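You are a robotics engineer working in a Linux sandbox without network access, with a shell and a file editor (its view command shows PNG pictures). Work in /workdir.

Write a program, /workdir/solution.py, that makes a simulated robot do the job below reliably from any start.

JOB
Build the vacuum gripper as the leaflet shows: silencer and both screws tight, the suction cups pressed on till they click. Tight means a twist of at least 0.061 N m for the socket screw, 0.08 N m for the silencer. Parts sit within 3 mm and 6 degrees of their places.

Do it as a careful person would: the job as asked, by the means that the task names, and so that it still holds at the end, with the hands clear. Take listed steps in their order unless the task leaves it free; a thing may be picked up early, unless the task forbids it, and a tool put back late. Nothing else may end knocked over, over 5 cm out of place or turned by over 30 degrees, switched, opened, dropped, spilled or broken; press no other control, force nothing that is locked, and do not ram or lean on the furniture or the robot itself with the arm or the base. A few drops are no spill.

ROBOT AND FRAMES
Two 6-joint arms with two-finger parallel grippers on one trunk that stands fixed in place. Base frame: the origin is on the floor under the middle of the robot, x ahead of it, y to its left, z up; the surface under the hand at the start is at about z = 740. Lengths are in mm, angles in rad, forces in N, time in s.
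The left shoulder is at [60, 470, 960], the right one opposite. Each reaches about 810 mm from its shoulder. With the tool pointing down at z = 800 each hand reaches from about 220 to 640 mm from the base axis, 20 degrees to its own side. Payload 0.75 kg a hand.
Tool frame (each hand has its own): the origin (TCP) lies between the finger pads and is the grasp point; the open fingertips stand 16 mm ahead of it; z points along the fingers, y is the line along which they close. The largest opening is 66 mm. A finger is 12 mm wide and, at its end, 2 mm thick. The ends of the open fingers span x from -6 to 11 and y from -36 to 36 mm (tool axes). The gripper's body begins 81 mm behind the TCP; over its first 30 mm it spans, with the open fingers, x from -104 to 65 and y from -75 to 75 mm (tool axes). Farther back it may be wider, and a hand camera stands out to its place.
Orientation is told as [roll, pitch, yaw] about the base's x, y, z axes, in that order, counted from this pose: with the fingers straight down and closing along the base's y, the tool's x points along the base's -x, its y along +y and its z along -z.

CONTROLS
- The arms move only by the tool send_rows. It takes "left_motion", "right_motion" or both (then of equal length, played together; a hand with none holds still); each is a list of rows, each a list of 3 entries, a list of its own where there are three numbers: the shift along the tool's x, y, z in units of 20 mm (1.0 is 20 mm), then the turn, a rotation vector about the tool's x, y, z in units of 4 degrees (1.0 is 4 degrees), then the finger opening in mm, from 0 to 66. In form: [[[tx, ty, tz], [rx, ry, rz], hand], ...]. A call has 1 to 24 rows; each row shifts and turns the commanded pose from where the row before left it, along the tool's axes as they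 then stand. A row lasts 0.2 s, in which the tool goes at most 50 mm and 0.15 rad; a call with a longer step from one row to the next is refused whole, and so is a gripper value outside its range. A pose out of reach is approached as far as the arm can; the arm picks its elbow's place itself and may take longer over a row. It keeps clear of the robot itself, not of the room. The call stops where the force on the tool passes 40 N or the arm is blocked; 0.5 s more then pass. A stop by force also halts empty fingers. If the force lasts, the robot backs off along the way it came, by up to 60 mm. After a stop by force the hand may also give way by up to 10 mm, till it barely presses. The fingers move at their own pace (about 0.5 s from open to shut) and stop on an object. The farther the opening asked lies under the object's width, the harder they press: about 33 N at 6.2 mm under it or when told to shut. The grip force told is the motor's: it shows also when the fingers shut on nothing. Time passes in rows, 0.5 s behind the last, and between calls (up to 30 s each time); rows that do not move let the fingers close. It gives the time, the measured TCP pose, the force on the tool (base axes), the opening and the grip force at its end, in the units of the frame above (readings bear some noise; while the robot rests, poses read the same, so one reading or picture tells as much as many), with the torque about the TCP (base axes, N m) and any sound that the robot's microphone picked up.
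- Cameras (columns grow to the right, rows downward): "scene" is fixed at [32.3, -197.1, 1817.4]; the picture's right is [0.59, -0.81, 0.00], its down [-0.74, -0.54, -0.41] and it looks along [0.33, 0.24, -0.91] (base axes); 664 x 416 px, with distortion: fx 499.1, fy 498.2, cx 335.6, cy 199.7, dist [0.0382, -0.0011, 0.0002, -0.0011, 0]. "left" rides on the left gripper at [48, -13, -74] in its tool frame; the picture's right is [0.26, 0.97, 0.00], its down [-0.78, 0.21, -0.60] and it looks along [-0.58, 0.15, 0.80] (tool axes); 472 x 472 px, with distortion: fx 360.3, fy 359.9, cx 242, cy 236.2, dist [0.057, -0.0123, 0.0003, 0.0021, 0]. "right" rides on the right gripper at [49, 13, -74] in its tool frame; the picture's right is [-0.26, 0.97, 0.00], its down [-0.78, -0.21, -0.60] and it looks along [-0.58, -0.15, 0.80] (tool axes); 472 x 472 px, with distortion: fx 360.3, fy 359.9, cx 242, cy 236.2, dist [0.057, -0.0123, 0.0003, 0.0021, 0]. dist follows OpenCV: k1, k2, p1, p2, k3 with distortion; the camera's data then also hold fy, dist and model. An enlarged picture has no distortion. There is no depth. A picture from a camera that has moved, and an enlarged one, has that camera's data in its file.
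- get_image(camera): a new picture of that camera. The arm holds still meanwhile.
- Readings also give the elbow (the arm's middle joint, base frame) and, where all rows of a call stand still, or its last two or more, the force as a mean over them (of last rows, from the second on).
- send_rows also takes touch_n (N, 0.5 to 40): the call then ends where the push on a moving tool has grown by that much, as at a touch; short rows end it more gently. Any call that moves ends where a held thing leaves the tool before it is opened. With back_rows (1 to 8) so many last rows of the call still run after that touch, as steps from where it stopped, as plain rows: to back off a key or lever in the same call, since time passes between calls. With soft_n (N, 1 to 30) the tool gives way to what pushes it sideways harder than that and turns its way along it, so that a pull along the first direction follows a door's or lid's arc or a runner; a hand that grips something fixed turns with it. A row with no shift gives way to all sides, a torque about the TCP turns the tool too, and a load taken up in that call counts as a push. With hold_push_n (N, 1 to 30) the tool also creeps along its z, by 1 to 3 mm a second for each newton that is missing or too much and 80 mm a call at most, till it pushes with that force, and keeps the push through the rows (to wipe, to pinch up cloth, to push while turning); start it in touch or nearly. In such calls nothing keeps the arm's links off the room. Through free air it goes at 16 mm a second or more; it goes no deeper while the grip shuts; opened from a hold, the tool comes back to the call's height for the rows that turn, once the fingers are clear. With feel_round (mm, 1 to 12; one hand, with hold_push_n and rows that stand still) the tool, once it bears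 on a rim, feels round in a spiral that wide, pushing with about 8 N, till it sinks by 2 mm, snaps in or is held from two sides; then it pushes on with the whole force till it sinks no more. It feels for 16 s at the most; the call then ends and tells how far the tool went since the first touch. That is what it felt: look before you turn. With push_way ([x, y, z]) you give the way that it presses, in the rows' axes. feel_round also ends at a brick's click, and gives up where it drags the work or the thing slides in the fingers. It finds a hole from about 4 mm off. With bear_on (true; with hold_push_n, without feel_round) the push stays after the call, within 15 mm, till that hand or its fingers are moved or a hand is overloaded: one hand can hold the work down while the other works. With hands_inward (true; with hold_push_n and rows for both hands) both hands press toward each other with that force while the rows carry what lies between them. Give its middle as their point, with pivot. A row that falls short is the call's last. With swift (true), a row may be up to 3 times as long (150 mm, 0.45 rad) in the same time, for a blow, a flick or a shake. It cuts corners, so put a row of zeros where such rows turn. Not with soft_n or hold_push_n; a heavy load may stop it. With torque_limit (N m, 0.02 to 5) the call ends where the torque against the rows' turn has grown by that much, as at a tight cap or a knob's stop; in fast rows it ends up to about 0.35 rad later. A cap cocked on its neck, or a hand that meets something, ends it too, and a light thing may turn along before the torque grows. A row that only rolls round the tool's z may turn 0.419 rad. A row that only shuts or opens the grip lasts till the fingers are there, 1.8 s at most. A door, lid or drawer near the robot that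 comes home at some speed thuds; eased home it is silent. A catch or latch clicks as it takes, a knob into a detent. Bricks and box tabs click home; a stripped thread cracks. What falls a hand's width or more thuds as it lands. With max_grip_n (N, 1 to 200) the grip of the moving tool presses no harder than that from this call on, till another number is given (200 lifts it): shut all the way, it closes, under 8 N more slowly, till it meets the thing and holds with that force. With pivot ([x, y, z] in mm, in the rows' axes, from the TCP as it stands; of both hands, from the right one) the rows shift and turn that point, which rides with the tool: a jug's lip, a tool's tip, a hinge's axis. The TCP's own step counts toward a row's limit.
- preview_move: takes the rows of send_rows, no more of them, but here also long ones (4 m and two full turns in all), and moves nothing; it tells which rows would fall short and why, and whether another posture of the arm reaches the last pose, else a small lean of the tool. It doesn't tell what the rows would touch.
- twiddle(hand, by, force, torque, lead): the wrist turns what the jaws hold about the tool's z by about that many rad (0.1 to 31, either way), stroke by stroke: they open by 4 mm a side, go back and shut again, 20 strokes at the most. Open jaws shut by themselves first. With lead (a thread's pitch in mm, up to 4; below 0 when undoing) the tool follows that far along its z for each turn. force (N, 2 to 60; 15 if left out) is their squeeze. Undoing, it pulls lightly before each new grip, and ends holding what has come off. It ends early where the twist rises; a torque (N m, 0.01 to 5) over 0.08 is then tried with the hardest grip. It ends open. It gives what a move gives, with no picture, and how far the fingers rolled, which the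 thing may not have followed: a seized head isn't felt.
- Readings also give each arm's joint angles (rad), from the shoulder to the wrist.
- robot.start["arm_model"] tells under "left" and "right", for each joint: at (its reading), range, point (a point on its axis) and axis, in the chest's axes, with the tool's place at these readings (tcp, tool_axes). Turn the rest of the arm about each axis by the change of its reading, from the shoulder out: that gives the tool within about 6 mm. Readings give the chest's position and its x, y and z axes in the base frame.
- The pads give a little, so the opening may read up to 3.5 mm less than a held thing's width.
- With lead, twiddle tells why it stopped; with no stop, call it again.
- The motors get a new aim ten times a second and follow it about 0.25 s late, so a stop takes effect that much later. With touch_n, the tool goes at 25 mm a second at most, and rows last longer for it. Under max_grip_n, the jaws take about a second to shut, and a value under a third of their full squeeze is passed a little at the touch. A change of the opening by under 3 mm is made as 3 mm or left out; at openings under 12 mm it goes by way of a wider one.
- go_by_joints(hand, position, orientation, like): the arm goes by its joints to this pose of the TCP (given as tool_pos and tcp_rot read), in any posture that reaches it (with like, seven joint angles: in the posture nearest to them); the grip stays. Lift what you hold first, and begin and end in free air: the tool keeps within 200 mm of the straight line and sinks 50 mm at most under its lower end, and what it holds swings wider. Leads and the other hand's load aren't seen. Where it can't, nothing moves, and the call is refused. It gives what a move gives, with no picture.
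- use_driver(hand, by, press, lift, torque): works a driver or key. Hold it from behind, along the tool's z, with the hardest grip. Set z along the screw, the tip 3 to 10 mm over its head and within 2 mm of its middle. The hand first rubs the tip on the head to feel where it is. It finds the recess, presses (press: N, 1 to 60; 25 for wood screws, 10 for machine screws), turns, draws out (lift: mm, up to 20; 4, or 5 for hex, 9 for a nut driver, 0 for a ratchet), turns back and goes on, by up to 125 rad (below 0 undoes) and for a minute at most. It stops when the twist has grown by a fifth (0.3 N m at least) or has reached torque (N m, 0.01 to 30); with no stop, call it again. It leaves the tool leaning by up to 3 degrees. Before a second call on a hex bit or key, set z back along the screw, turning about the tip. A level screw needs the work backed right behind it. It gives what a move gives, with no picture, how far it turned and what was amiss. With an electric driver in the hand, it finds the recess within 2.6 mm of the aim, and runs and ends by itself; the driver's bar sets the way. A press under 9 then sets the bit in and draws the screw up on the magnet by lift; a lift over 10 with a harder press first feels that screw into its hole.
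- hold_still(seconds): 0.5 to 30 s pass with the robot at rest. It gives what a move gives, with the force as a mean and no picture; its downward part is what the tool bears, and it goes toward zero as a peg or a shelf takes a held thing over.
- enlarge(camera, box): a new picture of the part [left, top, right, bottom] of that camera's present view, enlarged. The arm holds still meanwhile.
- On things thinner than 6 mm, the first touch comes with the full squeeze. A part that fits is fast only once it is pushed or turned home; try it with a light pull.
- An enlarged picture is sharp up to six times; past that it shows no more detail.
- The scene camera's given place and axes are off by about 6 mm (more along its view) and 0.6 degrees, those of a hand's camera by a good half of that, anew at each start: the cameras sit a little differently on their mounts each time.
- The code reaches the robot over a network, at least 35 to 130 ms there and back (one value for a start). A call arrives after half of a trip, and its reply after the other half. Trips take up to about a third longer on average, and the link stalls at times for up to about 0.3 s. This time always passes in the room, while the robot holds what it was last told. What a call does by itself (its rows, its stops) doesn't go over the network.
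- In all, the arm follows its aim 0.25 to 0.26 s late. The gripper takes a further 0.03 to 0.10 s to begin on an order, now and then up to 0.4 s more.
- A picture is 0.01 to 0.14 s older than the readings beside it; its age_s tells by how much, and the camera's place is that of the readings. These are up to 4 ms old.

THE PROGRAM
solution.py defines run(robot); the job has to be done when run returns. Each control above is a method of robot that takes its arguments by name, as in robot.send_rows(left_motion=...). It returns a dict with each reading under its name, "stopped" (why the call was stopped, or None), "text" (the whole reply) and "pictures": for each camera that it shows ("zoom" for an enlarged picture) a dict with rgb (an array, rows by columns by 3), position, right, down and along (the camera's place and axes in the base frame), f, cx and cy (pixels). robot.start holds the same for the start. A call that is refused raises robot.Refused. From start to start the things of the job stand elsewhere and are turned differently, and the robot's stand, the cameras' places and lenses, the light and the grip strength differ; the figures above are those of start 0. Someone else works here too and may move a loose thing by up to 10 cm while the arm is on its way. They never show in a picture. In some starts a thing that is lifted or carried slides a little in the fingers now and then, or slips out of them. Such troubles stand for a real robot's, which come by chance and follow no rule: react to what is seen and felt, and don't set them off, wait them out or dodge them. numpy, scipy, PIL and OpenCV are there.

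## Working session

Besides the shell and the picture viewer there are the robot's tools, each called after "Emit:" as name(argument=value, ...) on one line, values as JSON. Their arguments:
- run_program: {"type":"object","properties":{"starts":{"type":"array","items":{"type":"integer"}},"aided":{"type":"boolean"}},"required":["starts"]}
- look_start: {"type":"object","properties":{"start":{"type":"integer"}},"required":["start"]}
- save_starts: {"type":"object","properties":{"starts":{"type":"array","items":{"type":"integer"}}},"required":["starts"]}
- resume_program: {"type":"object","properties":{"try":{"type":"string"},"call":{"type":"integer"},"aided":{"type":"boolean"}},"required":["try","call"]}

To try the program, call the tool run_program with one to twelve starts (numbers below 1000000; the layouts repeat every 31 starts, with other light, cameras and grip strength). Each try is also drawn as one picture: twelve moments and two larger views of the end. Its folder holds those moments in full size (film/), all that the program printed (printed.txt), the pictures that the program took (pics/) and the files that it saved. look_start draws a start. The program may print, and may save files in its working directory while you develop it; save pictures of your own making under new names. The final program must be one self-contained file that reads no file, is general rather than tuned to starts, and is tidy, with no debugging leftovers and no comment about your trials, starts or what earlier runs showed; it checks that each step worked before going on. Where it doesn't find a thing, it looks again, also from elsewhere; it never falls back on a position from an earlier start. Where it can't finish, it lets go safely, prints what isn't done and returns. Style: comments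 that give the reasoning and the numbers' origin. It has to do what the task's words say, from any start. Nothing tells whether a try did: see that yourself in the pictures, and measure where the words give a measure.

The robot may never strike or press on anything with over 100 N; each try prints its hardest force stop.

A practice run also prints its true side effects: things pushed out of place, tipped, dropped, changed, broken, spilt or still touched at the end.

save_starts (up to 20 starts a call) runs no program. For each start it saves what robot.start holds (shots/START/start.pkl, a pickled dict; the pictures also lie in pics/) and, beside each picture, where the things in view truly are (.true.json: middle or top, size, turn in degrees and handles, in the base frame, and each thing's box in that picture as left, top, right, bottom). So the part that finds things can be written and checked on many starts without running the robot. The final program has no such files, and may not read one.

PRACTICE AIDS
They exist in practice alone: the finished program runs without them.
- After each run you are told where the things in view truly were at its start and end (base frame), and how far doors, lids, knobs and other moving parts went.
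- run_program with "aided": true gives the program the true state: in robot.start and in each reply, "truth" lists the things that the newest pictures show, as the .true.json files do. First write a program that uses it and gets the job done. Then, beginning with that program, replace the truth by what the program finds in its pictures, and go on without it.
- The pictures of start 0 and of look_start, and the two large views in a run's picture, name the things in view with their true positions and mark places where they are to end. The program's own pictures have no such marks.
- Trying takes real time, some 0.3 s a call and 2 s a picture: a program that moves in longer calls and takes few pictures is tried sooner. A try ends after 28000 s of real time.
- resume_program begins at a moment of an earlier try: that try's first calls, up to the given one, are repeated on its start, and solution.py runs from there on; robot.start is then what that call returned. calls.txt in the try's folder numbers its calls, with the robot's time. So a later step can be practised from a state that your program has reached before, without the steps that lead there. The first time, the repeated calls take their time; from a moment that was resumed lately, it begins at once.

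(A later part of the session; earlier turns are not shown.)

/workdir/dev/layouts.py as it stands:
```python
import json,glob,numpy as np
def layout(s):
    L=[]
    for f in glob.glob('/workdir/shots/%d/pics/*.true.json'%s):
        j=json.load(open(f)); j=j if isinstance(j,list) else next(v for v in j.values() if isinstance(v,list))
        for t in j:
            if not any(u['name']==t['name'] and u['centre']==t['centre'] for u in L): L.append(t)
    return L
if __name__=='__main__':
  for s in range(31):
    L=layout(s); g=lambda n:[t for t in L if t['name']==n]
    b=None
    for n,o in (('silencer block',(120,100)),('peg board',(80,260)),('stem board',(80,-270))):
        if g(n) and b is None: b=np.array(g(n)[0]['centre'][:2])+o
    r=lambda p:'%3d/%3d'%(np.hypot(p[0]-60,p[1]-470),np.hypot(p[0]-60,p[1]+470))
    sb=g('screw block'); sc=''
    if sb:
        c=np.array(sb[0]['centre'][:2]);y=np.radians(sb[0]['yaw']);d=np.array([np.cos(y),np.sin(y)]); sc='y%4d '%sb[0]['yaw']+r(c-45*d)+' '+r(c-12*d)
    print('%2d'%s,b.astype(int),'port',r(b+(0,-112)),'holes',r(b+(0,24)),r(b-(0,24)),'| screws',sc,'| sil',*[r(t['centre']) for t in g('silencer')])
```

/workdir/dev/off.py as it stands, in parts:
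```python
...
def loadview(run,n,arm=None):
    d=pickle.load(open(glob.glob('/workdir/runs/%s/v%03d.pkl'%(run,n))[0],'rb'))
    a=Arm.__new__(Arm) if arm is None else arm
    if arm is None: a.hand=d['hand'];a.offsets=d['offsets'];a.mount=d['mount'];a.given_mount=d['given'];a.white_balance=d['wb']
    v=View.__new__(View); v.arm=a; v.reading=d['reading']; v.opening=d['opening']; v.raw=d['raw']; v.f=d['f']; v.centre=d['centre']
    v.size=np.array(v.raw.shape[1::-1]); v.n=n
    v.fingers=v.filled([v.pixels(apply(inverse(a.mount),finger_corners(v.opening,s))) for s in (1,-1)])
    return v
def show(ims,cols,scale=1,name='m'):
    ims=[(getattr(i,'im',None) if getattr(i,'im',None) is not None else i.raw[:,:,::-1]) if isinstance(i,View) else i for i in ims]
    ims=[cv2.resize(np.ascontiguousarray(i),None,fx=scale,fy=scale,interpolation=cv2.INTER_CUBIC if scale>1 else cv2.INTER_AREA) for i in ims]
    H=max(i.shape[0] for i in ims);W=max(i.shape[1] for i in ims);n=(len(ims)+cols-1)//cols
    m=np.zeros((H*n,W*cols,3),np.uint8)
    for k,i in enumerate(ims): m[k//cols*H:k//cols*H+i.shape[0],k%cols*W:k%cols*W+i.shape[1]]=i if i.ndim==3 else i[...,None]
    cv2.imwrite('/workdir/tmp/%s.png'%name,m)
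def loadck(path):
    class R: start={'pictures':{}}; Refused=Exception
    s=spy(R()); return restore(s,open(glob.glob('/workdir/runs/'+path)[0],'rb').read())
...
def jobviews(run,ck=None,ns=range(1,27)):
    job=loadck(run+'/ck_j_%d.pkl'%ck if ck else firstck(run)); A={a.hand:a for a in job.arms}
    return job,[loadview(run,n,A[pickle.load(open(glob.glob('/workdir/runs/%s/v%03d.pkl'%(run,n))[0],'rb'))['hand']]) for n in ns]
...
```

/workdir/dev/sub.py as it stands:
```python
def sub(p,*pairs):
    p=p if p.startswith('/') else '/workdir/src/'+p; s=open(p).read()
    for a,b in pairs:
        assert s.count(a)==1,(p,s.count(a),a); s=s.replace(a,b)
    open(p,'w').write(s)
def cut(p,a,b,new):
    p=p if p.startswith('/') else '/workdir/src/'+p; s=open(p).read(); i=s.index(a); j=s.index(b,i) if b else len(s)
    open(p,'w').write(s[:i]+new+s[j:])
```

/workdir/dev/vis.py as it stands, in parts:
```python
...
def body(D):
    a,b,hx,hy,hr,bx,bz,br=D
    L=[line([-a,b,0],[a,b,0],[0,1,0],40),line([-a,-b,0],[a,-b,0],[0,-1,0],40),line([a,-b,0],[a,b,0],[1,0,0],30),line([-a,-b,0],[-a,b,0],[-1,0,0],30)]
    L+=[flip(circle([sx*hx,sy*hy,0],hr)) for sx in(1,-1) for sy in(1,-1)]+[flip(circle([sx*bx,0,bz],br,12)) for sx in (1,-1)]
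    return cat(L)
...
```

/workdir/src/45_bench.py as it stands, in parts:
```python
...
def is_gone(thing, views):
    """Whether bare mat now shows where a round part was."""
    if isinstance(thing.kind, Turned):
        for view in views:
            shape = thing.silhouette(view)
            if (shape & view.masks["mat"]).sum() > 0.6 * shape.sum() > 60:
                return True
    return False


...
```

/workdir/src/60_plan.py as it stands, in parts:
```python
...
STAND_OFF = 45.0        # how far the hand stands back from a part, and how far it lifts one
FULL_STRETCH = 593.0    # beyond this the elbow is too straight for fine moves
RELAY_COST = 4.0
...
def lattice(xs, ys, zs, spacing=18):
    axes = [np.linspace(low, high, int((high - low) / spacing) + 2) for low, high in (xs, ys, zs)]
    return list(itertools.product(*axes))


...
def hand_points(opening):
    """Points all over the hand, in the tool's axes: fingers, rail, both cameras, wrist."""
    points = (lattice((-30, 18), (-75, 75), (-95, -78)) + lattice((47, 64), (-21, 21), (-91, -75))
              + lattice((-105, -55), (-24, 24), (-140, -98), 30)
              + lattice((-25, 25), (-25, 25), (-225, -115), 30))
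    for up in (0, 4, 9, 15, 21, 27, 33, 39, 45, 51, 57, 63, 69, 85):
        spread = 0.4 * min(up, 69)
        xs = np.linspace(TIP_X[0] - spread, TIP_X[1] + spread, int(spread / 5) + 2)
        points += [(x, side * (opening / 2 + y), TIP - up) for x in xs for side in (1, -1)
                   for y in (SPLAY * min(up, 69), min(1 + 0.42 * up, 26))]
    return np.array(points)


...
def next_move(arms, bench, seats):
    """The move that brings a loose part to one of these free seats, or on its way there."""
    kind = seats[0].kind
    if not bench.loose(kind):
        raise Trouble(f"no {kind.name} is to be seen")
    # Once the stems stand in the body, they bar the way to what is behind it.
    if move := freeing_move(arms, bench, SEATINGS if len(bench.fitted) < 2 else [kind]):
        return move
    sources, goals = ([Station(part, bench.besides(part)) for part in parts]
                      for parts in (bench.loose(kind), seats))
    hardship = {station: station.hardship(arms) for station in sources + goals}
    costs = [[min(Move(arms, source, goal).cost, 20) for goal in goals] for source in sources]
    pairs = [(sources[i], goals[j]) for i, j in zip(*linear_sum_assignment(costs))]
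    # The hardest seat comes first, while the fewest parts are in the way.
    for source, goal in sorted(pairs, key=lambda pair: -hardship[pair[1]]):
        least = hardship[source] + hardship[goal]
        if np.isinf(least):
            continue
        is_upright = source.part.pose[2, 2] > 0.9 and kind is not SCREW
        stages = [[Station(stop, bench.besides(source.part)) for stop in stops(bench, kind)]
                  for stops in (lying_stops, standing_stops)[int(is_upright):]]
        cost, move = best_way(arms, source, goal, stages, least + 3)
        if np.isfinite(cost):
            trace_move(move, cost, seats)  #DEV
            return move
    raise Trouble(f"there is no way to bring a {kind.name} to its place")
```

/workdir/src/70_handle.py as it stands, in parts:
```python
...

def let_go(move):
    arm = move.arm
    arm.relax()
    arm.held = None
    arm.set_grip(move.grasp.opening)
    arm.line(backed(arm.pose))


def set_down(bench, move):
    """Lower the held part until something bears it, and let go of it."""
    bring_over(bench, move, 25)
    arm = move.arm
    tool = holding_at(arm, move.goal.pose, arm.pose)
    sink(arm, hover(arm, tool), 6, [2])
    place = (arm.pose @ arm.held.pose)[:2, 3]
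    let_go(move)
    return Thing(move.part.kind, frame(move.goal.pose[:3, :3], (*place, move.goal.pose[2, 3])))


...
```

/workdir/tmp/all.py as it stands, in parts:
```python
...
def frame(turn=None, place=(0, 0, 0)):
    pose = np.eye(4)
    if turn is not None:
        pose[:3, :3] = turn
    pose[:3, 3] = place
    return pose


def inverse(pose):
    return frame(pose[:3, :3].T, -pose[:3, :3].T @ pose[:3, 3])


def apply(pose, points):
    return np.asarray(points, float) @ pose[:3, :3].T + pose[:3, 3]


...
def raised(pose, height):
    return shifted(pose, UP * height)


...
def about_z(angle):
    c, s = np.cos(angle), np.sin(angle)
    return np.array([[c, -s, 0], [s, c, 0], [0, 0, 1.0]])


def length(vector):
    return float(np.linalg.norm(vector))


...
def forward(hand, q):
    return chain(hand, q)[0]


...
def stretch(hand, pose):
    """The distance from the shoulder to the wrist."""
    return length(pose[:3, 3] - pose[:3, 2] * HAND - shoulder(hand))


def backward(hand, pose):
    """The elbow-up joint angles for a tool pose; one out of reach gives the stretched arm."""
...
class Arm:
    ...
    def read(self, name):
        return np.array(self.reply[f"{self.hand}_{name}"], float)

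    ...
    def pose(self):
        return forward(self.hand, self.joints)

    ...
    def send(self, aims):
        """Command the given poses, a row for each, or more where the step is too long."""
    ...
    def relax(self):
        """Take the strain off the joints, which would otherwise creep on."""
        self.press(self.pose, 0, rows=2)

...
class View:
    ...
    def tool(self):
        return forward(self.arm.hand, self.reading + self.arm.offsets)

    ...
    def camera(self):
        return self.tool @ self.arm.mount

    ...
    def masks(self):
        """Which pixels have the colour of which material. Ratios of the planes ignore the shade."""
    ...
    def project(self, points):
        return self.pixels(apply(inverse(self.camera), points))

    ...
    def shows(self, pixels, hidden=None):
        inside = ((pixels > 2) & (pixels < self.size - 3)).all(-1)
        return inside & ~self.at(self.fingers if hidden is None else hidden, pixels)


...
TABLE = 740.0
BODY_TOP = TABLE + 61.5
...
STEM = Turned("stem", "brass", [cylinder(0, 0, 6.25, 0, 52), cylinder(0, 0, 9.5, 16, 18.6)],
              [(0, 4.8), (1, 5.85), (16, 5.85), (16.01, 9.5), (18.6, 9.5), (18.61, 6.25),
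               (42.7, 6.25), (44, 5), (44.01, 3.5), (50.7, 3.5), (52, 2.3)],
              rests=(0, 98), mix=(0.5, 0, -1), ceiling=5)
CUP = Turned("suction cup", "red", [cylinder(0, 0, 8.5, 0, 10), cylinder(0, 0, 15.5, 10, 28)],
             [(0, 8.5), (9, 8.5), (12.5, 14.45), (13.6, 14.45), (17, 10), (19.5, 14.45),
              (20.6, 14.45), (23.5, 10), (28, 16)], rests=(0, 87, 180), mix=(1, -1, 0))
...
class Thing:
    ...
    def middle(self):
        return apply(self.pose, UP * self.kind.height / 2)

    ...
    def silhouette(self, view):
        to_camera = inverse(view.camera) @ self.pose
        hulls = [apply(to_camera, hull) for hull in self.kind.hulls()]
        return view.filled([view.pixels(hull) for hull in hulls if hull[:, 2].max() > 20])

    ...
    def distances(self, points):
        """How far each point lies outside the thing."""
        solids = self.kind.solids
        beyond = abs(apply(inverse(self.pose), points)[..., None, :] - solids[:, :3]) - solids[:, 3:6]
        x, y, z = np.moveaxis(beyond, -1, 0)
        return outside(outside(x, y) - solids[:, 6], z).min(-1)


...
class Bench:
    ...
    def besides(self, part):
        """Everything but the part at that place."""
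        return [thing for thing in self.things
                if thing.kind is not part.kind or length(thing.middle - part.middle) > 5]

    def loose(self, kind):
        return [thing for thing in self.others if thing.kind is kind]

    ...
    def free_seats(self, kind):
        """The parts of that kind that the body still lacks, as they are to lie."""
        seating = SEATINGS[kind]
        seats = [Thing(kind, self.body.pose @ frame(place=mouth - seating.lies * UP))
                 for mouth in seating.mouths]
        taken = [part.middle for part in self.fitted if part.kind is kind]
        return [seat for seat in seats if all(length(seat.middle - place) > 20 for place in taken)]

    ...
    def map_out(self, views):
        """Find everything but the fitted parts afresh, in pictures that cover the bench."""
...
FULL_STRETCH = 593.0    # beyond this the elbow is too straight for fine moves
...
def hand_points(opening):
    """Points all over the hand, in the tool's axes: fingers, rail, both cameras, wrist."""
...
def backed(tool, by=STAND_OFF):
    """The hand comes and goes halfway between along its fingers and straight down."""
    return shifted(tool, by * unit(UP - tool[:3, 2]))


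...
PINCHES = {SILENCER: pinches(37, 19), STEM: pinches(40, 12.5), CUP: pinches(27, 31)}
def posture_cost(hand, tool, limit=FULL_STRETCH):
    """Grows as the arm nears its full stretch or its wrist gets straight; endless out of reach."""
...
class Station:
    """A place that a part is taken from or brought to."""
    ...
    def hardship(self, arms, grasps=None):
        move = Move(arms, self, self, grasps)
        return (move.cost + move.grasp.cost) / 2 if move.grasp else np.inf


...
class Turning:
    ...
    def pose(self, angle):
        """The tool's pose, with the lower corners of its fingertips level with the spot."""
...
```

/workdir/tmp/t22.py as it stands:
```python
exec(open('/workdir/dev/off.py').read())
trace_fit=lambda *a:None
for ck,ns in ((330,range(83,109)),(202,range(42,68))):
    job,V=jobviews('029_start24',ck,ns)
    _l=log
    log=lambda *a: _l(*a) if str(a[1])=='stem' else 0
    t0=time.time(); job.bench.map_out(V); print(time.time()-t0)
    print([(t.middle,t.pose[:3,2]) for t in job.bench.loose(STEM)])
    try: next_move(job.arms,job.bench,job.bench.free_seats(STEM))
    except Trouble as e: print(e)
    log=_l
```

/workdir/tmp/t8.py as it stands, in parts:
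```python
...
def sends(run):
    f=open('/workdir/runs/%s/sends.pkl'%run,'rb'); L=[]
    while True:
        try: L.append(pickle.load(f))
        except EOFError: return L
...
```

```bash
cd /workdir; sed -i "s/if 'stem' in a or a\[0\]=='MOVE' else 0/if str(a[1])=='stem' else 0/" tmp/t22.py; OMP_NUM_THREADS=1 python3 tmp/t22.py 2>&1 | cut -c1-200 | head -40
```

```text
[330 0s v82]   candidate stem [549.27 -85.79 810.43] -0.13917310096006535 0.7800017665285318
[330 0s v82]   candidate stem [549.27 -85.79 810.43] -0.13917310096006535 0.7799331134887145
[330 0s v82]   candidate stem [539.12 -82.57 809.97] -0.13917310096006535 0.5274322043876605
[330 0s v82]   candidate stem [549.27 -85.79 810.43] -0.13917310096006535 0.7799331134887145
[330 0s v82]   candidate stem [564.9  -89.91 809.94] -0.13917310096006535 0.6161953006093076
[330 0s v82]   candidate stem [549.27 -85.79 810.43] -0.13917310096006535 0.7800709604228342
[330 0s v82]   candidate stem [549.27 -85.79 810.43] -0.13917310096006535 0.7799331134887141
[330 0s v82]   candidate stem [549.27 -85.79 810.43] -0.13917310096006535 0.7799331134887145
[330 0s v82]   candidate stem [549.27 -85.79 810.43] -0.13917310096006535 0.7800709604228342
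[330 0s v82]   candidate stem [549.39 -85.84 810.46] -0.13917310096006535 0.7816553731510161
[330 0s v82]   candidate stem [549.27 -85.79 810.43] -0.13917310096006535 0.7800709604228343
[330 0s v82]   candidate stem [549.27 -85.79 810.43] -0.13917310096006535 0.7801114796560223
20.182090282440186
[(array([549.39, -85.84, 810.46]), array([-0.93,  0.33, -0.14]))]
there is no way to bring a stem to its place
[202 0s v41]   candidate stem [548.52 -88.13 810.52] -0.13917310096006535 0.8344241718573671
[202 0s v41]   candidate stem [ 431.74 -101.95  748.52] -0.13917310096006535 0.18097804088861857
[202 0s v41]   candidate stem [ 420.64 -127.44  766.08] 1.0 0.8749196457470466
[202 0s v41]   candidate stem [580.08 233.29 765.99] 1.0 0.8203233938791448
[202 0s v41]   candidate stem [392.27  78.73 765.92] 1.0 0.8765361778244994
12.78714895248413
[(array([392.27,  78.73, 765.92]), array([0., 0., 1.])), (array([ 420.64, -127.44,  766.08]), array([0., 0., 1.])), (array([548.52, -88.13, 810.52]), array([-0.96,  0.23, -0.14])), (array([580.08, 233
[202 0s v41] MOVE stem right [549. -88. 811.] -> [584. -94. 812.]  w 12.5 cost 5.1 pick 66/525 [-1.4  1.  -1. ] put 32/562 [-0.5  0.9  1. ]
```

```bash
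cd /workdir; cat > tmp/t22.py <<'EOF'
exec(open('/workdir/dev/off.py').read())
trace_fit=lambda *a:None
job,V=jobviews('029_start24',330,range(83,109))
log=lambda *a:0
b=job.bench; b.map_out(V)
p=b.loose(STEM)[0]; s=b.free_seats(STEM)[0]
print(Station(p,b.besides(p)).hardship(job.arms),Station(s,b.besides(s)).hardship(job.arms),Station(s,b.besides(p)).hardship(job.arms))
EOF
OMP_NUM_THREADS=1 python3 tmp/t22.py 2>&1 | cut -c1-200 | head -40
```

```text
inf 1.4566796753802962 0.8279221622643558
```

```bash
cd /workdir; cat > tmp/e1.py <<'EOF'
exec(open('/workdir/dev/sub.py').read())
sub('60_plan.py',
("""    # The hardest seat comes first, while the fewest parts are in the way.
    for source, goal in sorted(pairs, key=lambda pair: -hardship[pair[1]]):
""","""    # What has fallen on the body comes first, then the hardest seat, while few parts are in the way.
    pairs.sort(key=lambda pair: (pair[0].part.middle[2] < BODY_TOP, -hardship[pair[1]]))
    for source, goal in pairs:
"""))
EOF
python3 tmp/e1.py; for s in 5 2 12 13 17 19; do echo == $s; grep -B5 -A2 TROUBLE runs/029_start$s/log.txt | grep -v "checkpoint\|sink\|hover" | cut -c1-190; done
```

```text
== 5
[654 901s v88] sight [-1.26  0.27 -0.01] [-0.15 -0.37  0.63  0.  ] 142 1.00 0.99 [411.  98. 844.] t0 y-174.0
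[654 901s v88] MOVE suction cup left [373. 221. 754.] -> [476. 200. 844.]  w 30 cost 1.7 pick 8/375 [-0.   0.5  0.1] put 8/479 [ 0.  1. -0.]
[658 910s v90] sight [ 0.3   1.24 -0.01] [ 0.38 -0.01  0.3   0.  ] 108 0.98 0.98 [377. 223. 754.] t0 y15.0
[661 914s v90] at grasp [2.94 0.28 3.1 ]
[661 914s v90] TROUBLE the hand did not get to the suction cup
[717 988s v116] leaflet 0.34789276
== 2
[689 977s v92] sight [0.23 0.38 0.01] [ 0.03  0.34  0.64 -0.  ] 99 0.95 0.98 [ 479. -152.  844.] t0 y12.0
[689 977s v92] MOVE suction cup right [ 363. -494.  754.] -> [ 411. -155.  844.]  w 30 cost 0.4 pick 8/336 [-0.   0.7 -0.1] put 8/511 [-0.   1.3 -0. ]
[692 983s v94]   candidate suction cup [ 434.48 -500.9   755.23] 0.052335956242943966 0.7753880589752324
[692 983s v94] TROUBLE something has been moved
[692 983s v94] MOVE suction cup right [ 434. -501.  755.] -> [ 411. -155.  844.]  w 30 cost 2.4 pick 15/435 [0. 1. 0.] put 72/467 [-1.2  1.5  2.4]
[695 987s v96] sight [3.73 1.78 0.01] [-0.71 -0.19 -0.08  0.07] 16 0.10 0.48 [ 453. -497.  754.] t59 y-106.0
[695 987s v96]   candidate suction cup [ 447.99 -501.01  755.27] 0.052335956242943966 0.9561623160566665
[695 987s v96] TROUBLE the suction cup is not where it was seen
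[695 987s v96] MOVE suction cup right [ 448. -501.  755.] -> [310.   0. 755.] RELAY w 30 cost 7.6 pick 1/392 [-0.   0.7  0.2] put 1/534 [-0.   1.1  1.1]
== 12
[800 1347s v90] sight [ 0.86 -0.37  0.07] [ 0.12  0.06  0.27 -0.  ] 126 0.99 0.99 [529.  52. 844.] t0 y-16.0
[800 1347s v90] MOVE suction cup right [ 482. -237.  754.] -> [460. -51. 844.]  w 30 cost 0.9 pick 16/436 [-0.3  0.6  0.8] put 16/532 [-0.  1.  0.]
[804 1359s v92]   candidate suction cup [ 511.09 -270.11  753.97] 1.0 0.8183477025570688
[804 1359s v92] TROUBLE something has been moved
[804 1359s v92] MOVE suction cup right [ 511. -270.  754.] -> [460. -51. 844.]  w 30 cost 0.6 pick 16/449 [ 0.3  0.6 -0.8] put 16/532 [-0.  1.  0.]
[807 1368s v94] sight [-2.35 -8.02 -0.37] [ 0.   -0.06 -0.38 -0.  ] 12 0.11 0.70 [ 517. -274.  755.] t87 y-137.0
[807 1368s v94]   candidate suction cup [ 515.06 -274.47  755.22] 0.052335956242943966 0.9781716724109634
[807 1368s v94] TROUBLE the suction cup is not where it was seen
[807 1368s v94] MOVE suction cup right [ 515. -274.  755.] -> [460. -51. 844.]  w 30 cost 2.0 pick 39/472 [-0.9  1.  -1. ] put 48/544 [-0.9  1.2  1.8]
== 13
[870 1389s v91]   > send_ro r 3  [530.2, -51.7, 855.4] F [3.6, 1.7, 11.2] Tz -0.02 w 27.7 27.2 {'heard': 'snap'}
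[874 1393s v92] sight [-0.32  0.67  0.01] [-0.52 -0.2   0.8  -0.  ] 121 0.95 0.99 [529. -52. 844.] t0 y-121.0
[874 1393s v92] MOVE suction cup right [ 618. -266.  754.] -> [459. -57. 844.]  w 30 cost 0.6 pick 16/541 [-0.1  0.8  0.2] put 16/528 [-0.   0.9  0. ]
[877 1400s v94] TROUBLE something has been moved
[932 1475s v120] leaflet 0.3177934
== 17
[682 919s v80]   took [ 0.31 -0.18 -1.42] 7.1
[692 926s v81]   stroke 6.5 [-0.03 -0.03  0.07  0.11  0.16  0.12  0.1   0.05  0.04] idle 0.000 w 7.1 [-0.9 -0.2  2.2] [445.  24. 799.] t0 y-12.0
[694 929s v81] MOVE suction cup left [356.  27. 754.] -> [484.  48. 844.]  w 30 cost 0.6 pick 16/489 [-0.3  0.7  0.8] put 16/551 [ 0.  1. -0.]
[697 938s v83]   candidate suction cup [350.13  82.26 754.01] 1.0 0.9071186575000495
[697 938s v83] TROUBLE something has been moved
[697 938s v83] MOVE suction cup left [350.  82. 754.] -> [484.  48. 844.]  w 30 cost 0.6 pick 16/446 [-0.3  0.6  1.1] put 16/551 [ 0.  1. -0.]
[700 947s v85]   candidate suction cup [342.36  98.68 755.25] 0.052335956242943966 0.9747830802603037
[700 947s v85] TROUBLE something has been moved
[700 947s v85] MOVE suction cup left [342.  99. 755.] -> [484.  48. 844.]  w 30 cost 2.6 pick 15/417 [ 0.2  0.5 -0.6] put 72/520 [1.5 1.2 1. ]
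== 19
[155 251s v36]   stroke 3.2 [0.18 0.14 0.25 0.25 0.2  0.17 0.27 0.27 0.18] idle 0.000 w 17.3 [-0.2 -0.2  0.1] [445. -62. 806.] t0 y-41.0
[158 255s v36]   took [ 0.19  0.32 -0.53] 17.3
[168 262s v37]   stroke 3.3 [0.19 0.2  0.28 0.29 0.19 0.16 0.3  0.22 0.21] idle 0.000 w 17.3 [ 0.6 -0.1  0.4] [445. -62. 806.] t0 y-41.0
[170 265s v37] MOVE stem left [523. 209. 766.] -> [471.   6. 812.]  w 12.5 cost 0.9 pick 24/471 [ 0.5  0.6 -1.1] put 24/541 [-0.   0.8  0.1]
[174 287s v39] TROUBLE something has been moved
[229 363s v65] leaflet 0.34328225
--
[229 363s v65]   candidate stem [519.73 131.32 765.77] 1.0 0.8408060791051025
[229 363s v65]   candidate stem [357.37 156.44 765.73] 1.0 0.8720601607039273
[229 363s v65]   candidate stem [523.28 208.43 765.94] 1.0 0.8614111227566968
[229 363s v65]   candidate stem [279.4  167.7  766.27] 1.0 0.8717063400097853
[229 363s v65] MOVE stem left [523. 208. 766.] -> [471.   6. 812.]  w 12.5 cost 0.9 pick 24/471 [ 0.5  0.6 -1.1] put 24/541 [-0.   0.8  0.1]
[232 396s v67] TROUBLE something has been moved
[287 472s v93] leaflet 0.3494884
```

```bash
cd /workdir; grep -n "fallen on the body" src/60_plan.py; cat > tmp/t23.py <<'EOF'
exec(open('/workdir/dev/off.py').read())
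job,V=jobviews('029_start19',170,[39])
b=job.bench; v=V[0]; v.im=v.raw[:,:,::-1].copy()
for t in b.others:
    if isinstance(t.kind,Turned):
        s=t.silhouette(v)
        if s.sum():
            print(t.kind.name,t.middle,s.sum(),(s&v.masks['mat']).sum(),length(t.middle-v.camera[:3,3]))
            cv2.drawContours(v.im,cv2.findContours(np.uint8(s),0,1)[0],-1,(255,0,255),1)
show([v,loadview('029_start5',90)],2,1.2)
f=open('/workdir/runs/029_start5/sends.pkl','rb')
while 1:
    try: r=pickle.load(f)
    except EOFError: break
    if 655<=r[0]<=663: print(r[0],forward(r[1],r[2])[:3,3],forward(r[1],r[3])[:3,3],r[4],r[5],r[7])
EOF
python3 tmp/t23.py
```

```text
288:    # What has fallen on the body comes first, then the hardest seat, while few parts are in the way.
screw [ 512.03 -190.77  763.  ] 232 0 486.8108879554881
screw [ 498.81 -221.01  763.  ] 224 0 515.3957676022613
suction cup [428.33 156.39 753.67] 515 390 177.95806939465598
stem [523.49 208.75 765.84] 4251 904 138.28371313944706
stem [519.66 131.21 765.61] 2443 0 190.2504278734685
655 [ 364.21 -438.44 1051.59] [ 367.3 -436.8 1046. ] [-1. -1.  1. -1.  1.  1.] [5.2 0.5 0.6] 46.0
656 [373.83 219.36 804.83] [372.4 220.3 812.2] [ 1.  1.  1. -1. -1.  1.] [ 1.  -0.8  2.2] 45.6
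659 [374.32 221.89 805.21] [375.8 221.6 809.8] [-1.  1.  1.  1. -1. -1.] [ 0.5 -1.7  1.7] 45.6
660 [380.06 215.27 763.25] [378.6 217.4 768.3] [ 1.  1. -1. -1. -1.  1.] [-7.5  6.7  8.8] 45.6
661 [381.14 216.4  763.8 ] [379.7 216.7 768.1] [-1.  1. -1.  1. -1. -1.] [-15.2  11.6  16.8] 45.6
662 [383.73 214.67 826.24] [377.1 219.  808. ] [-1. -1. -1.  1.  1. -1.] [ 0.9 -0.6 -3.3] 45.6
663 [ 364.64  443.13 1054.31] [ 364.2  443.8 1049.3] [-1. -1. -1.  1.  1. -1.] [ 2.5  0.2 -0.7] 45.6
```

View /workdir/tmp/m.png

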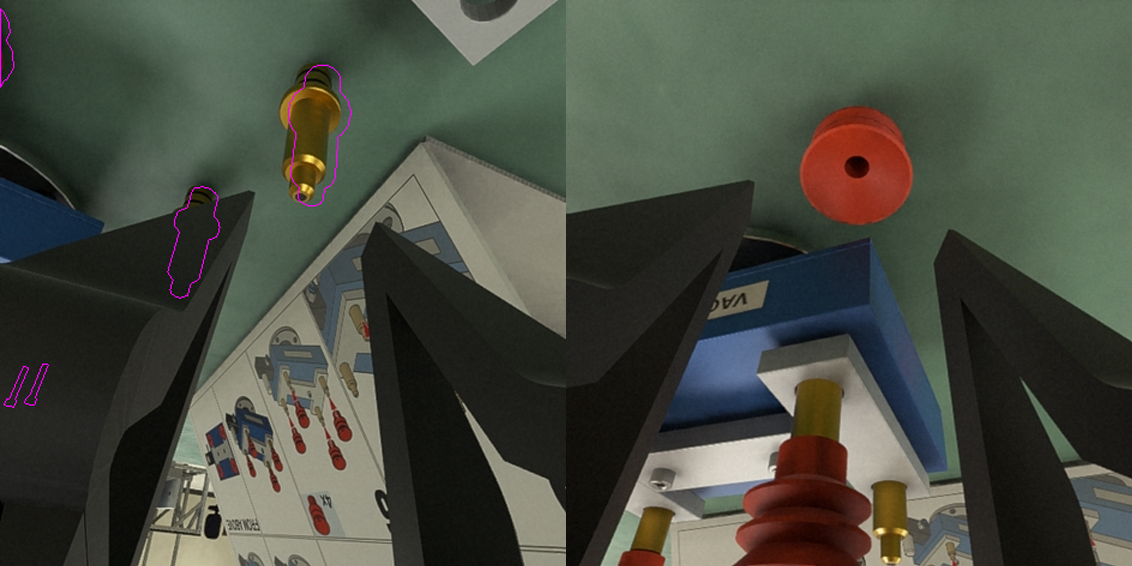

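```bash
cd /workdir; cat > tmp/e1.py <<'EOF'
exec(open('/workdir/dev/sub.py').read())
sub('45_bench.py',
("""            shape = thing.silhouette(view)
            if (shape & view.masks["mat"]).sum() > 0.6 * shape.sum() > 60:
                return True
""","""            if view.shows(view.project(thing.middle)):
                shape = thing.silhouette(view)
                if (shape & view.masks["mat"]).sum() > 0.6 * shape.sum() > 60:
                    return True
"""))
EOF
python3 tmp/e1.py; cat > dev/tforce.py <<'EOF'
# lists calls with high force readings outside insertions, with the model's clearance
exec(open('/workdir/dev/off.py').read())
import re
for run in sys.argv[1:]:
  for d in sorted(glob.glob('/workdir/runs/'+run)):
    run=os.path.basename(d); L=open(d+'/log.txt').read().splitlines(); what={}
    for l in L:
        if m:=re.match(r'\[(\d+) \d+s v\d+\] +(\w+)',l): what.setdefault(int(m[1]),m[2])
    cks=sorted(int(f.split('_')[-1][:-4]) for f in glob.glob(d+'/ck_j_*'))
    f=open(d+'/sends.pkl','rb'); last=-9
    while 1:
        try: r=pickle.load(f)
        except EOFError: break
        w=next((what[k] for k in range(r[0],r[0]+30) if k in what),'')
        if length(r[5])>(13 if w not in ('sink','stroke','took') else 28) and r[0]>last+2:
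            last=r[0]; job=loadck(run+'/ck_j_%d.pkl'%max(c for c in cks if c<=max(r[0],cks[0]))); a=job.arms[r[1]=='right']
            T=forward(r[1],r[3]+a.offsets); P=hand_points(round(r[7])); W=apply(T,P)
            near=sorted([(t.distances(W).min(),t.kind.name,P[t.distances(W).argmin()]) for t in job.bench.things],key=first)[:2]
            print(run[1:3],run[9:],r[0],w,r[5].round(0),'w%.0f'%r[7],'table %.0f'%(W[:,2].min()-TABLE),*['%s %.1f %s'%(n,g,p.round(0)) for g,n,p in near])
EOF
python3 dev/tforce.py '029*' | head -50
```

```text
29 12 581 hover [ 6. -5. 11.] w16 table 72 keeper -0.2 [ 8. -9. 16.] screw 4.4 [ 8. -8. 16.]
29 12 672 hover [-10.   8.   1.] w16 table 73 keeper 0.4 [ 8. -9. 16.] stem 4.4 [ 22. -23. -17.]
29 12 689 hover [-8. 10. -0.] w15 table 76 keeper 3.1 [ 8. -8. 16.] screw 4.2 [ 8.  8. 16.]
29 12 699 hover [-8. 10. -0.] w16 table 76 keeper 3.3 [ 8. -9. 16.] screw 4.3 [ 8. -8. 16.]
29 13 603 hover [ -9. -11.   3.] w16 table 73 keeper 0.7 [ 8.  9. 16.] screw 5.6 [10. -8. 12.]
29 13 626 hover [ -8. -10.   3.] w16 table 73 keeper 0.6 [ 8. -9. 16.] screw 5.2 [10. -8. 12.]
29 13 661 hover [-10.  -9.   0.] w15 table 76 screw 2.9 [ 8.  8. 16.] keeper 3.8 [ 8. -8. 16.]
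29 13 666 hover [-11.  -8.  -1.] w16 table 76 keeper 3.8 [ 8. -9. 16.] screw 4.0 [ 8. -8. 16.]
29 17 384 hover [ 8. 11. -1.] w15 table 79 screw 2.4 [-2.  8. 16.] keeper 7.0 [ 8.  8. 16.]
29 17 587 hover [  9. -10.  -1.] w15 table 75 keeper 2.3 [ 8.  8. 16.] screw 4.2 [-2. -8. 16.]
29 17 633 hover [  9. -10.  -2.] w16 table 74 keeper 1.8 [ 8.  9. 16.] screw 5.2 [-2.  8. 16.]
29 19 467 hover [ 4. -4. 13.] w16 table 72 keeper -0.2 [ 8.  9. 16.] screw 3.8 [-3.  8. 12.]
29 22 284 hover [  6. -13.  -4.] w25 table 98 stem 5.6 [-3. 13. 12.] body 36.6 [-2. 14. 16.]
29 28 440 hover [-8. 10.  0.] w15 table 76 screw 3.4 [ 8.  8. 16.] keeper 3.6 [ 8. -8. 16.]
29 28 504 hover [-9. 10.  1.] w15 table 75 keeper 2.9 [ 8. -8. 16.] screw 4.4 [ 8. -8. 16.]
29 28 619 hover [-10.   9.  -1.] w16 table 76 keeper 3.6 [ 8.  9. 16.] screw 4.9 [-2.  8. 16.]
29 28 633 hover [-10.   7.   6.] w15 table 73 keeper 0.3 [ 8.  8. 16.] screw 4.8 [-3.  8. 12.]
29 28 641 hover [-10.   9.   0.] w15 table 76 keeper 3.1 [ 8.  8. 16.] screw 4.5 [-2.  8. 16.]
29 28 683 hover [  9. -10.  -1.] w15 table 78 screw 3.6 [-2.  8. 16.] keeper 5.6 [ 8.  8. 16.]
29 28 694 hover [-11.   8.  -0.] w15 table 74 keeper 1.5 [ 8.  8. 16.] screw 4.4 [-2. -8. 16.]
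29 28 698 hover [11. -9. -0.] w15 table 78 screw 3.1 [-2.  8. 16.] keeper 5.2 [ 8.  8. 16.]
29 28 715 hover [10. -9. -1.] w16 table 79 screw 3.3 [-2.  8. 16.] keeper 6.8 [ 8.  9. 16.]
29 28 747 hover [ 10. -10.  -0.] w15 table 77 screw 3.5 [-2. -8. 16.] keeper 5.0 [ 8.  8. 16.]
29 30 174 hover [  9. -11.  -2.] w26 table 79 silencer 3.5 [ 8. 13. 16.] body 27.4 [ 8. 14. 16.]
29 5 660 at [-8.  7.  9.] w46 table 11 suction cup 5.0 [-30.   8. -78.] suction cup 6.8 [  8. -23.  16.]
```

```bash
cd /workdir; cat > tmp/t24.py <<'EOF'
exec(open('/workdir/dev/off.py').read())
job=loadck('029_start5/ck_j_654.pkl'); a=job.arms[0]
f=open('/workdir/runs/029_start5/sends.pkl','rb')
while 1:
    r=pickle.load(f)
    if r[0]==661: break
T=forward('left',r[3]+a.offsets)
for t in job.bench.fitted:
    if t.kind in (CUP,STEM):
        p=apply(inverse(T)@t.pose,t.kind.rings[-1]); print(t.kind.name,p.mean(0),p[p[:,0].argmax()])
EOF
python3 tmp/t24.py; sed -n 1,30p dev/gshape.py | cut -c1-200
```

```text
stem [-158.89  -48.42  -46.1 ] [-156.65  -48.86  -46.44]
stem [-46.05   0.72 -63.28] [-43.82   0.28 -63.62]
stem [-102.84  -85.98  -54.58] [-100.61  -86.42  -54.92]
stem [-102.1    38.28  -54.79] [-99.87  37.84 -55.13]
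suction cup [-161.89  -48.43  -65.87] [-146.36  -51.49  -68.23]
suction cup [-49.06   0.7  -83.05] [-33.53  -2.36 -85.41]
suction cup [-105.84  -85.99  -74.36] [-90.32 -89.05 -76.71]
import sys,glob; sys.path.insert(0,'/workdir/dev')
from vis import *; from kin import *
run=sorted(glob.glob('runs/*'))[-1]; out=[]
for k,ax in ((0,1),(1,0),(2,1)):
    d=pickle.load(open(f'{run}/g{k}.pkl','rb')); p=d['pic']; P,R=np.array(d['r']['left_tool_pos']),rpy2R(d['r']['left_tcp_rot'])
    a,z=np.meshgrid(np.arange(-130,130,.4),np.arange(-260,30,.4))
    X=P+a[...,None]*R[:,ax]+z[...,None]*R[:,2]; u=pj(Kof(p),(X-p['position'])@camR(p)).astype(np.float32)
    im=cv2.remap(p['rgb'][:,:,::-1].copy(),u[...,0],u[...,1],cv2.INTER_CUBIC); im=(255*(im/255.)**.6).astype(np.uint8)
    for v in range(-120,130,20): x=int((v+130)/.4); cv2.line(im,(x,0),(x,12),(0,255,255)); cv2.putText(im,str(v),(x-12,24),0,.35,(0,255,255))
    for v in range(-240,30,20):
        y=int((v+260)/.4); cv2.putText(im,str(v),(0,y+3),0,.35,(0,255,255))
        for w in range(-120,130,20): cv2.circle(im,(int((w+130)/.4),y),1,(0,255,255),-1)
    out.append(im)
cv2.imwrite('tmp/m.png',np.hstack(out))
```

```bash
cd /workdir; cat > tmp/e1.py <<'EOF'
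exec(open('/workdir/dev/sub.py').read())
sub('60_plan.py',
("""              + lattice((-105, -55), (-24, 24), (-140, -98), 30)
""","""              + [(x, y, z) for x, z in ((-34, -81), (-35, -89), (-45, -96)) for y in (-16, -5, 5, 16)]
              + lattice((-105, -55), (-24, 24), (-140, -98), 30)
"""))
sub('70_handle.py',
("""def let_go(move):
    arm = move.arm
    arm.relax()
    arm.held = None
""","""def let_go(move, may_roll=False):
    arm = move.arm
    arm.relax()
    arm.held = None
    if may_roll:
        # The part comes to rest between the barely open fingers.
        arm.grip = move.grasp.width + 4
        arm.send([arm.aim] * 8)
"""),
("""    place = (arm.pose @ arm.held.pose)[:2, 3]
    let_go(move)
""","""    place = (arm.pose @ arm.held.pose)[:2, 3]
    let_go(move, may_roll=move.goal.pose[2, 2] < 0.9)
"""))
EOF
python3 tmp/e1.py; cat dev/tcramp.py | head -40; cat dev/tplan.py
```

```text
# hardship of each loose part: with the bare body, with everything fitted; and without loose neighbours
import sys
args=sys.argv[1:]; sys.argv=['x']
exec(open('/workdir/dev/tplan.py').read().split("if __name__")[0])
for s in map(int,args):
    b=truebench(s); out=[]; ghost=[]; gone=[]
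    for k in SEATINGS:
        ghost+=b.free_seats(k)
        for p in b.loose(k):
            def h(things):
                S=Station(p,things); m=Move(ref.arms,S,S); return np.inf if np.isinf(m.cost) else (m.cost+m.grasp.cost)/2
            now=h(b.besides(p)); later=h([t for t in b.besides(p)+ghost if t not in gone])
            if max(now,later)>4: out.append('%s(%d,%d | %d,%d) now %.1f later %.1f alone %.1f'%(k.name[:4],*p.middle[:2],*(p.middle-b.body.middle)[:2],now,later,h([b.body])))
        gone+=b.loose(k)
    print(s,'; '.join(out),flush=True)
# tplan.py [-v] layouts: plan the whole job on benches built from the true places
exec(open('/workdir/dev/off.py').read()); sys.path.insert(0,'/workdir/dev')
from layouts import layout
ref=loadck('027_start4/ck_j_57.pkl')
def truebench(s,off=(5,0)):
    L=layout(s); g=lambda n:[t for t in L if t['name']==n]; rng=np.random.default_rng(s)
    p=next(np.array(g(n)[0]['centre'][:2])+o for n,o in (('silencer block',(125,100)),('peg board',(85,260)),('stem board',(85,-270))) if g(n))+off
    b=Bench(frame(about_z(-np.pi/2),(*p,BODY_TOP))); P=lambda t,z:frame(about_z(np.radians(t['yaw'])),(*np.add(t['centre'][:2],off),z))
    d=p-ref.bench.body.pose[:2,3]; b.others=[Thing(LEAFLET,shifted(ref.bench.loose(LEAFLET)[0].pose,(*d,0)))]
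    b.mat=np.float32((PLAN[...,0]>p[0]-200)&(abs(PLAN[...,1]-p[1])<650))*2-1
    for t in L:
        n=t['name']; k={'brass stem':STEM,'suction cup':CUP,'silencer':SILENCER}.get(n)
        if k: b.others.append(Thing(k,k.resting(np.radians(t['tilt']),rng.uniform(0,7),np.add(t['centre'][:2],off),TABLE) if t['tilt']>45 else P(t,t['centre'][2]-k.height/2)))
        for k in BOARDS:
            if k.name==n: b.others.append(Thing(k,P(t,TABLE)))
        if n=='keeper': b.others+=[Thing(KEEPER,P(t,752)),Thing(KEEPER_REST,P(t,TABLE))]
        if n=='screw block' or n=='hex driver' and not g('screw block'): B=P(t,TABLE) if n=='screw block' else P(t,744)@inverse(DRIVER_IN_BLOCK); b.others+=[Thing(SCREW_BLOCK,B),Thing(DRIVER,B@DRIVER_IN_BLOCK)]+[Thing(SCREW,B@h) for h in SCREWS_IN_BLOCK]
    return b
class Done(Exception): pass
def park(*a): raise Done
if __name__=='__main__':
  V='-v' in sys.argv; _tm=trace_move; _log=log
  def trace_move(m,cost,seats):
    if V: _tm(m,cost,seats)
    else: print('%s%s%.0f%s'%(m.part.kind.name[:2],m.arm.hand[0].upper(),m.cost,'' if m.goal in seats else '>'),end=' ')
  def log(*a): _log(*a) if V else print('T'+a[1][0].upper()+a[2][6:9]+'/'+a[2].split()[-1],end=' ')
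  for s in [int(a) for a in sys.argv[1:] if a!='-v']:
    b=truebench(s); t0=time.time(); print('%2d'%s,end=' ')
    for k in SEATINGS:
        for _ in range(12):
            seats=b.free_seats(k)
            if not seats: break
            try: m=next_move(ref.arms,b,seats)
            except Trouble as e: print('!!'+('none' if 'to be seen' in str(e) else 'NOWAY'),k.name[:3],end=' '); b.fitted+=seats; break
            b.forget(m.part); (b.fitted.append if m.goal in seats else b.put_down)(m.goal)
        for p in b.fitted:
            if p.kind is k and k in THREADS:
                try: tighten(ref.arms,b,p)
                except Done: p.pose=raised(p.pose,-THREADS[k].depth)
                except Trouble as e: print('!!',e,end=' ')
    print('%.0fs'%(time.time()-t0),flush=True)
```

```bash
cd /workdir; cat > tmp/t25.py <<'EOF'
import sys
sys.argv=['x']
exec(open('/workdir/dev/off.py').read())
job=loadck('029_start30/ck_j_57.pkl'); b=job.bench
p=max(b.loose(CUP),key=lambda t:t.middle[0]); print(p.middle,b.body.middle)
th=b.besides(p); res=[]
for a in job.arms:
  for g in PINCHES[CUP]:
    for spin in np.linspace(0,2*np.pi,128,endpoint=False):
        T=p.pose@frame(about_z(spin))@g.tool
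        if stretch(a.hand,T)>600: continue
        q=backward(a.hand,T); P=apply(T,hand_points(g.opening))
        if b.body.distances(P).min()<0: continue
        G=[(t.distances(P).min(),t.kind.name) for t in th]
        res.append((min(G),a.hand,stretch(a.hand,T),q[3:],np.degrees(np.arccos(-T[2,2])),g.tool[2,1],posture_cost(a.hand,T),[posture_cost(a.hand,e,597) for e in (backed(T),raised(T,45))]))
res.sort(key=lambda r:-r[0][0]); print(len(res))
for r in res[:6]+[r for r in res if np.isfinite(r[6])][:10]: print('%.1f %s'%r[0],r[1],'%.0f'%r[2],r[3],'tilt %.0f lean %.2f cost %.1f'%r[4:7],np.array(r[7]))
EOF
OMP_NUM_THREADS=1 python3 tmp/t25.py
```

```text
[644.    65.97 753.94] [548.97 149.76 801.5 ]
21
4.2 body left 595 [-0.06  0.76  0.11] tilt 34 lean 0.00 cost inf [1.15 6.74]
3.5 body left 596 [-0.11  0.77  0.19] tilt 34 lean 0.00 cost inf [1.2  7.24]
2.6 body left 597 [-0.15  0.79  0.27] tilt 34 lean 0.00 cost inf [1.32  inf]
1.6 body left 595 [-0.02  0.76  0.03] tilt 34 lean 0.00 cost inf [1.13 6.52]
0.6 body left 598 [-0.13  0.84  3.14] tilt 32 lean -0.13 cost inf [inf inf]
0.6 body left 600 [-0.17  0.86 -3.07] tilt 32 lean -0.13 cost inf [inf inf]
0.5 body left 593 [0.1  0.72 0.04] tilt 35 lean -0.12 cost 4.6 [0.98 4.82]
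0.5 body left 592 [0.05 0.71 0.12] tilt 35 lean -0.12 cost 4.2 [0.94 4.45]
```

```bash
cd /workdir; sed -i 's/^FULL_STRETCH = 593.0 /FULL_STRETCH = 597.0 /' src/60_plan.py; export OMP_NUM_THREADS=1; python3 dev/tplan.py 30 5 4 > tmp/a.txt 2>&1 & python3 dev/tplan.py 24 15 19 > tmp/b.txt 2>&1; wait; cat tmp/a.txt tmp/b.txt
```

```text
30 Traceback (most recent call last):
  File "/workdir/dev/tplan.py", line 33, in <module>
    try: m=next_move(ref.arms,b,seats)
           ~~~~~~~~~^^^^^^^^^^^^^^^^^^
  File "/workdir/tmp/all.py", line 1602, in next_move
    if move := freeing_move(arms, bench, SEATINGS if len(bench.fitted) < 2 else [kind]):
               ~~~~~~~~~~~~^^^^^^^^^^^^^^^^^^^^^^^^^^^^^^^^^^^^^^^^^^^^^^^^^^^^^^^^^^^^
  File "/workdir/tmp/all.py", line 1589, in freeing_move
    log('freeing', kind.name, part.middle, cost, move and move.grasp and move.grasp.tool[2, 1])  #DEV
    ~~~^^^^^^^^^^^^^^^^^^^^^^^^^^^^^^^^^^^^^^^^^^^^^^^^^^^^^^^^^^^^^^^^^^^^^^^^^^^^^^^^^^^^^^^^
  File "/workdir/dev/tplan.py", line 26, in log
    def log(*a): _log(*a) if V else print('T'+a[1][0].upper()+a[2][6:9]+'/'+a[2].split()[-1],end=' ')
                                          ~~~~~~~~~~~~~~~~~~~^~~~~~~~~~
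numpy._core._exceptions._UFuncNoLoopError: ufunc 'add' did not contain a loop with signature matching types (dtype('<U2'), dtype('float64')) -> None
24 siR0 TR.00/2.6 stL8> stR9 stL3 stR1 stR0 keL5> keR4 !!none scr TR.02/3.5 TR.06/6.3 suR1 suR1 suR1 suR0 42s
15 !!none sil TR.42/8.9 stL3 stL1 stL1 stL1 keL4 scR5 scR7 TL.50/11.8 TL.34/9.3 suR3 suR1 suL1 suR3 32s
19 Traceback (most recent call last):
  File "/workdir/dev/tplan.py", line 33, in <module>
    try: m=next_move(ref.arms,b,seats)
           ~~~~~~~~~^^^^^^^^^^^^^^^^^^
  File "/workdir/tmp/all.py", line 1602, in next_move
    if move := freeing_move(arms, bench, SEATINGS if len(bench.fitted) < 2 else [kind]):
               ~~~~~~~~~~~~^^^^^^^^^^^^^^^^^^^^^^^^^^^^^^^^^^^^^^^^^^^^^^^^^^^^^^^^^^^^
  File "/workdir/tmp/all.py", line 1589, in freeing_move
    log('freeing', kind.name, part.middle, cost, move and move.grasp and move.grasp.tool[2, 1])  #DEV
    ~~~^^^^^^^^^^^^^^^^^^^^^^^^^^^^^^^^^^^^^^^^^^^^^^^^^^^^^^^^^^^^^^^^^^^^^^^^^^^^^^^^^^^^^^^^
  File "/workdir/dev/tplan.py", line 26, in log
    def log(*a): _log(*a) if V else print('T'+a[1][0].upper()+a[2][6:9]+'/'+a[2].split()[-1],end=' ')
                                          ~~~~~~~~~~~~~~~~~~~^~~~~~~~~~
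numpy._core._exceptions._UFuncNoLoopError: ufunc 'add' did not contain a loop with signature matching types (dtype('<U2'), dtype('float64')) -> None
```

```bash
cd /workdir
sed -i "s/    def log(\*a): _log(\*a) if V else print/    def log(*a): _log(*a) if V else a[0]=='tighten' and print/" dev/tplan.py; export OMP_NUM_THREADS=1; python3 dev/tplan.py 30 5 4 > tmp/a.txt 2>&1 & python3 dev/tplan.py 19 12 28 > tmp/b.txt 2>&1; wait; cat tmp/a.txt tmp/b.txt
```

```text
30 Traceback (most recent call last):
  File "/workdir/dev/tplan.py", line 33, in <module>
    try: m=next_move(ref.arms,b,seats)
           ~~~~~~~~~^^^^^^^^^^^^^^^^^^
  File "/workdir/tmp/all.py", line 1602, in next_move
    if move := freeing_move(arms, bench, SEATINGS if len(bench.fitted) < 2 else [kind]):
               ~~~~~~~~~~~~^^^^^^^^^^^^^^^^^^^^^^^^^^^^^^^^^^^^^^^^^^^^^^^^^^^^^^^^^^^^
  File "/workdir/tmp/all.py", line 1589, in freeing_move
    log('freeing', kind.name, part.middle, cost, move and move.grasp and move.grasp.tool[2, 1])  #DEV
    ~~~^^^^^^^^^^^^^^^^^^^^^^^^^^^^^^^^^^^^^^^^^^^^^^^^^^^^^^^^^^^^^^^^^^^^^^^^^^^^^^^^^^^^^^^^
  File "/workdir/dev/tplan.py", line 26, in log
    def log(*a): _log(*a) if V else print('T'+a[1][0].upper()+a[2][6:9]+'/'+a[2].split()[-1],end=' ')
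                                          ~~~~~~~~~~~~~~~~~~~^~~~~~~~~~
numpy._core._exceptions._UFuncNoLoopError: ufunc 'add' did not contain a loop with signature matching types (dtype('<U2'), dtype('float64')) -> None
19 Traceback (most recent call last):
  File "/workdir/dev/tplan.py", line 33, in <module>
    try: m=next_move(ref.arms,b,seats)
           ~~~~~~~~~^^^^^^^^^^^^^^^^^^
  File "/workdir/tmp/all.py", line 1602, in next_move
    if move := freeing_move(arms, bench, SEATINGS if len(bench.fitted) < 2 else [kind]):
               ~~~~~~~~~~~~^^^^^^^^^^^^^^^^^^^^^^^^^^^^^^^^^^^^^^^^^^^^^^^^^^^^^^^^^^^^
  File "/workdir/tmp/all.py", line 1589, in freeing_move
    log('freeing', kind.name, part.middle, cost, move and move.grasp and move.grasp.tool[2, 1])  #DEV
    ~~~^^^^^^^^^^^^^^^^^^^^^^^^^^^^^^^^^^^^^^^^^^^^^^^^^^^^^^^^^^^^^^^^^^^^^^^^^^^^^^^^^^^^^^^^
  File "/workdir/dev/tplan.py", line 26, in log
    def log(*a): _log(*a) if V else print('T'+a[1][0].upper()+a[2][6:9]+'/'+a[2].split()[-1],end=' ')
                                          ~~~~~~~~~~~~~~~~~~~^~~~~~~~~~
numpy._core._exceptions._UFuncNoLoopError: ufunc 'add' did not contain a loop with signature matching types (dtype('<U2'), dtype('float64')) -> None
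```

```bash
cd /workdir; sed -i "s/_log(\*a) if V else print('T'/_log(*a) if V else a[0]=='tighten' and print('T'/" dev/tplan.py; sed -n 26p dev/tplan.py; export OMP_NUM_THREADS=1; python3 dev/tplan.py 30 5 4 > tmp/a.txt 2>&1 & python3 dev/tplan.py 19 12 28 > tmp/b.txt 2>&1; wait; cat tmp/a.txt tmp/b.txt | cut -c1-200
```

```text
  def log(*a): _log(*a) if V else a[0]=='tighten' and print('T'+a[1][0].upper()+a[2][6:9]+'/'+a[2].split()[-1],end=' ')
30 siR5 TL.50/9.7 stL3 stL1 stL1 stL0 keL3 scR10> scL10 scR10> scL10 TL.02/3.5 TL.06/6.3 suR3 suL1 suL0 !!NOWAY suc 77s
 5 siR1 TL.06/3.7 stL4> stL1 stL5 stL0 stL0 keL2 scL5 scR6 TL.00/2.7 TL.00/2.7 suL0 suL0 suL2 suR2 58s
 4 suR6> siR0 TR.06/3.6 stL2 stR1 stR1 stR1 keL6 scR4 scR3 TR.50/11.8 TR.34/9.3 suL2 suR1 suR1 suR1 46s
19 suR4> siR0 TR.00/3.0 stL2 stL1 stL0 stL0 keL3 scR4 scR4 TL.06/4.3 TL.00/3.0 suR1 suR1 suL1 suL1 69s
12 stR5> suR3> siR0 TR.02/3.1 stL1 stR1 stL1 stR1 keL4 scR4 scR3 TL.32/9.3 TR.32/9.3 suR1 suL1 suR1 suL1 75s
28 siL3> siR0 TR.20/7.0 stL2 stL1 stL1 stL1 keL3 scR4 scR5 TL.30/8.9 TL.06/4.6 suR1 suR1 suL1 suR2 53s
```

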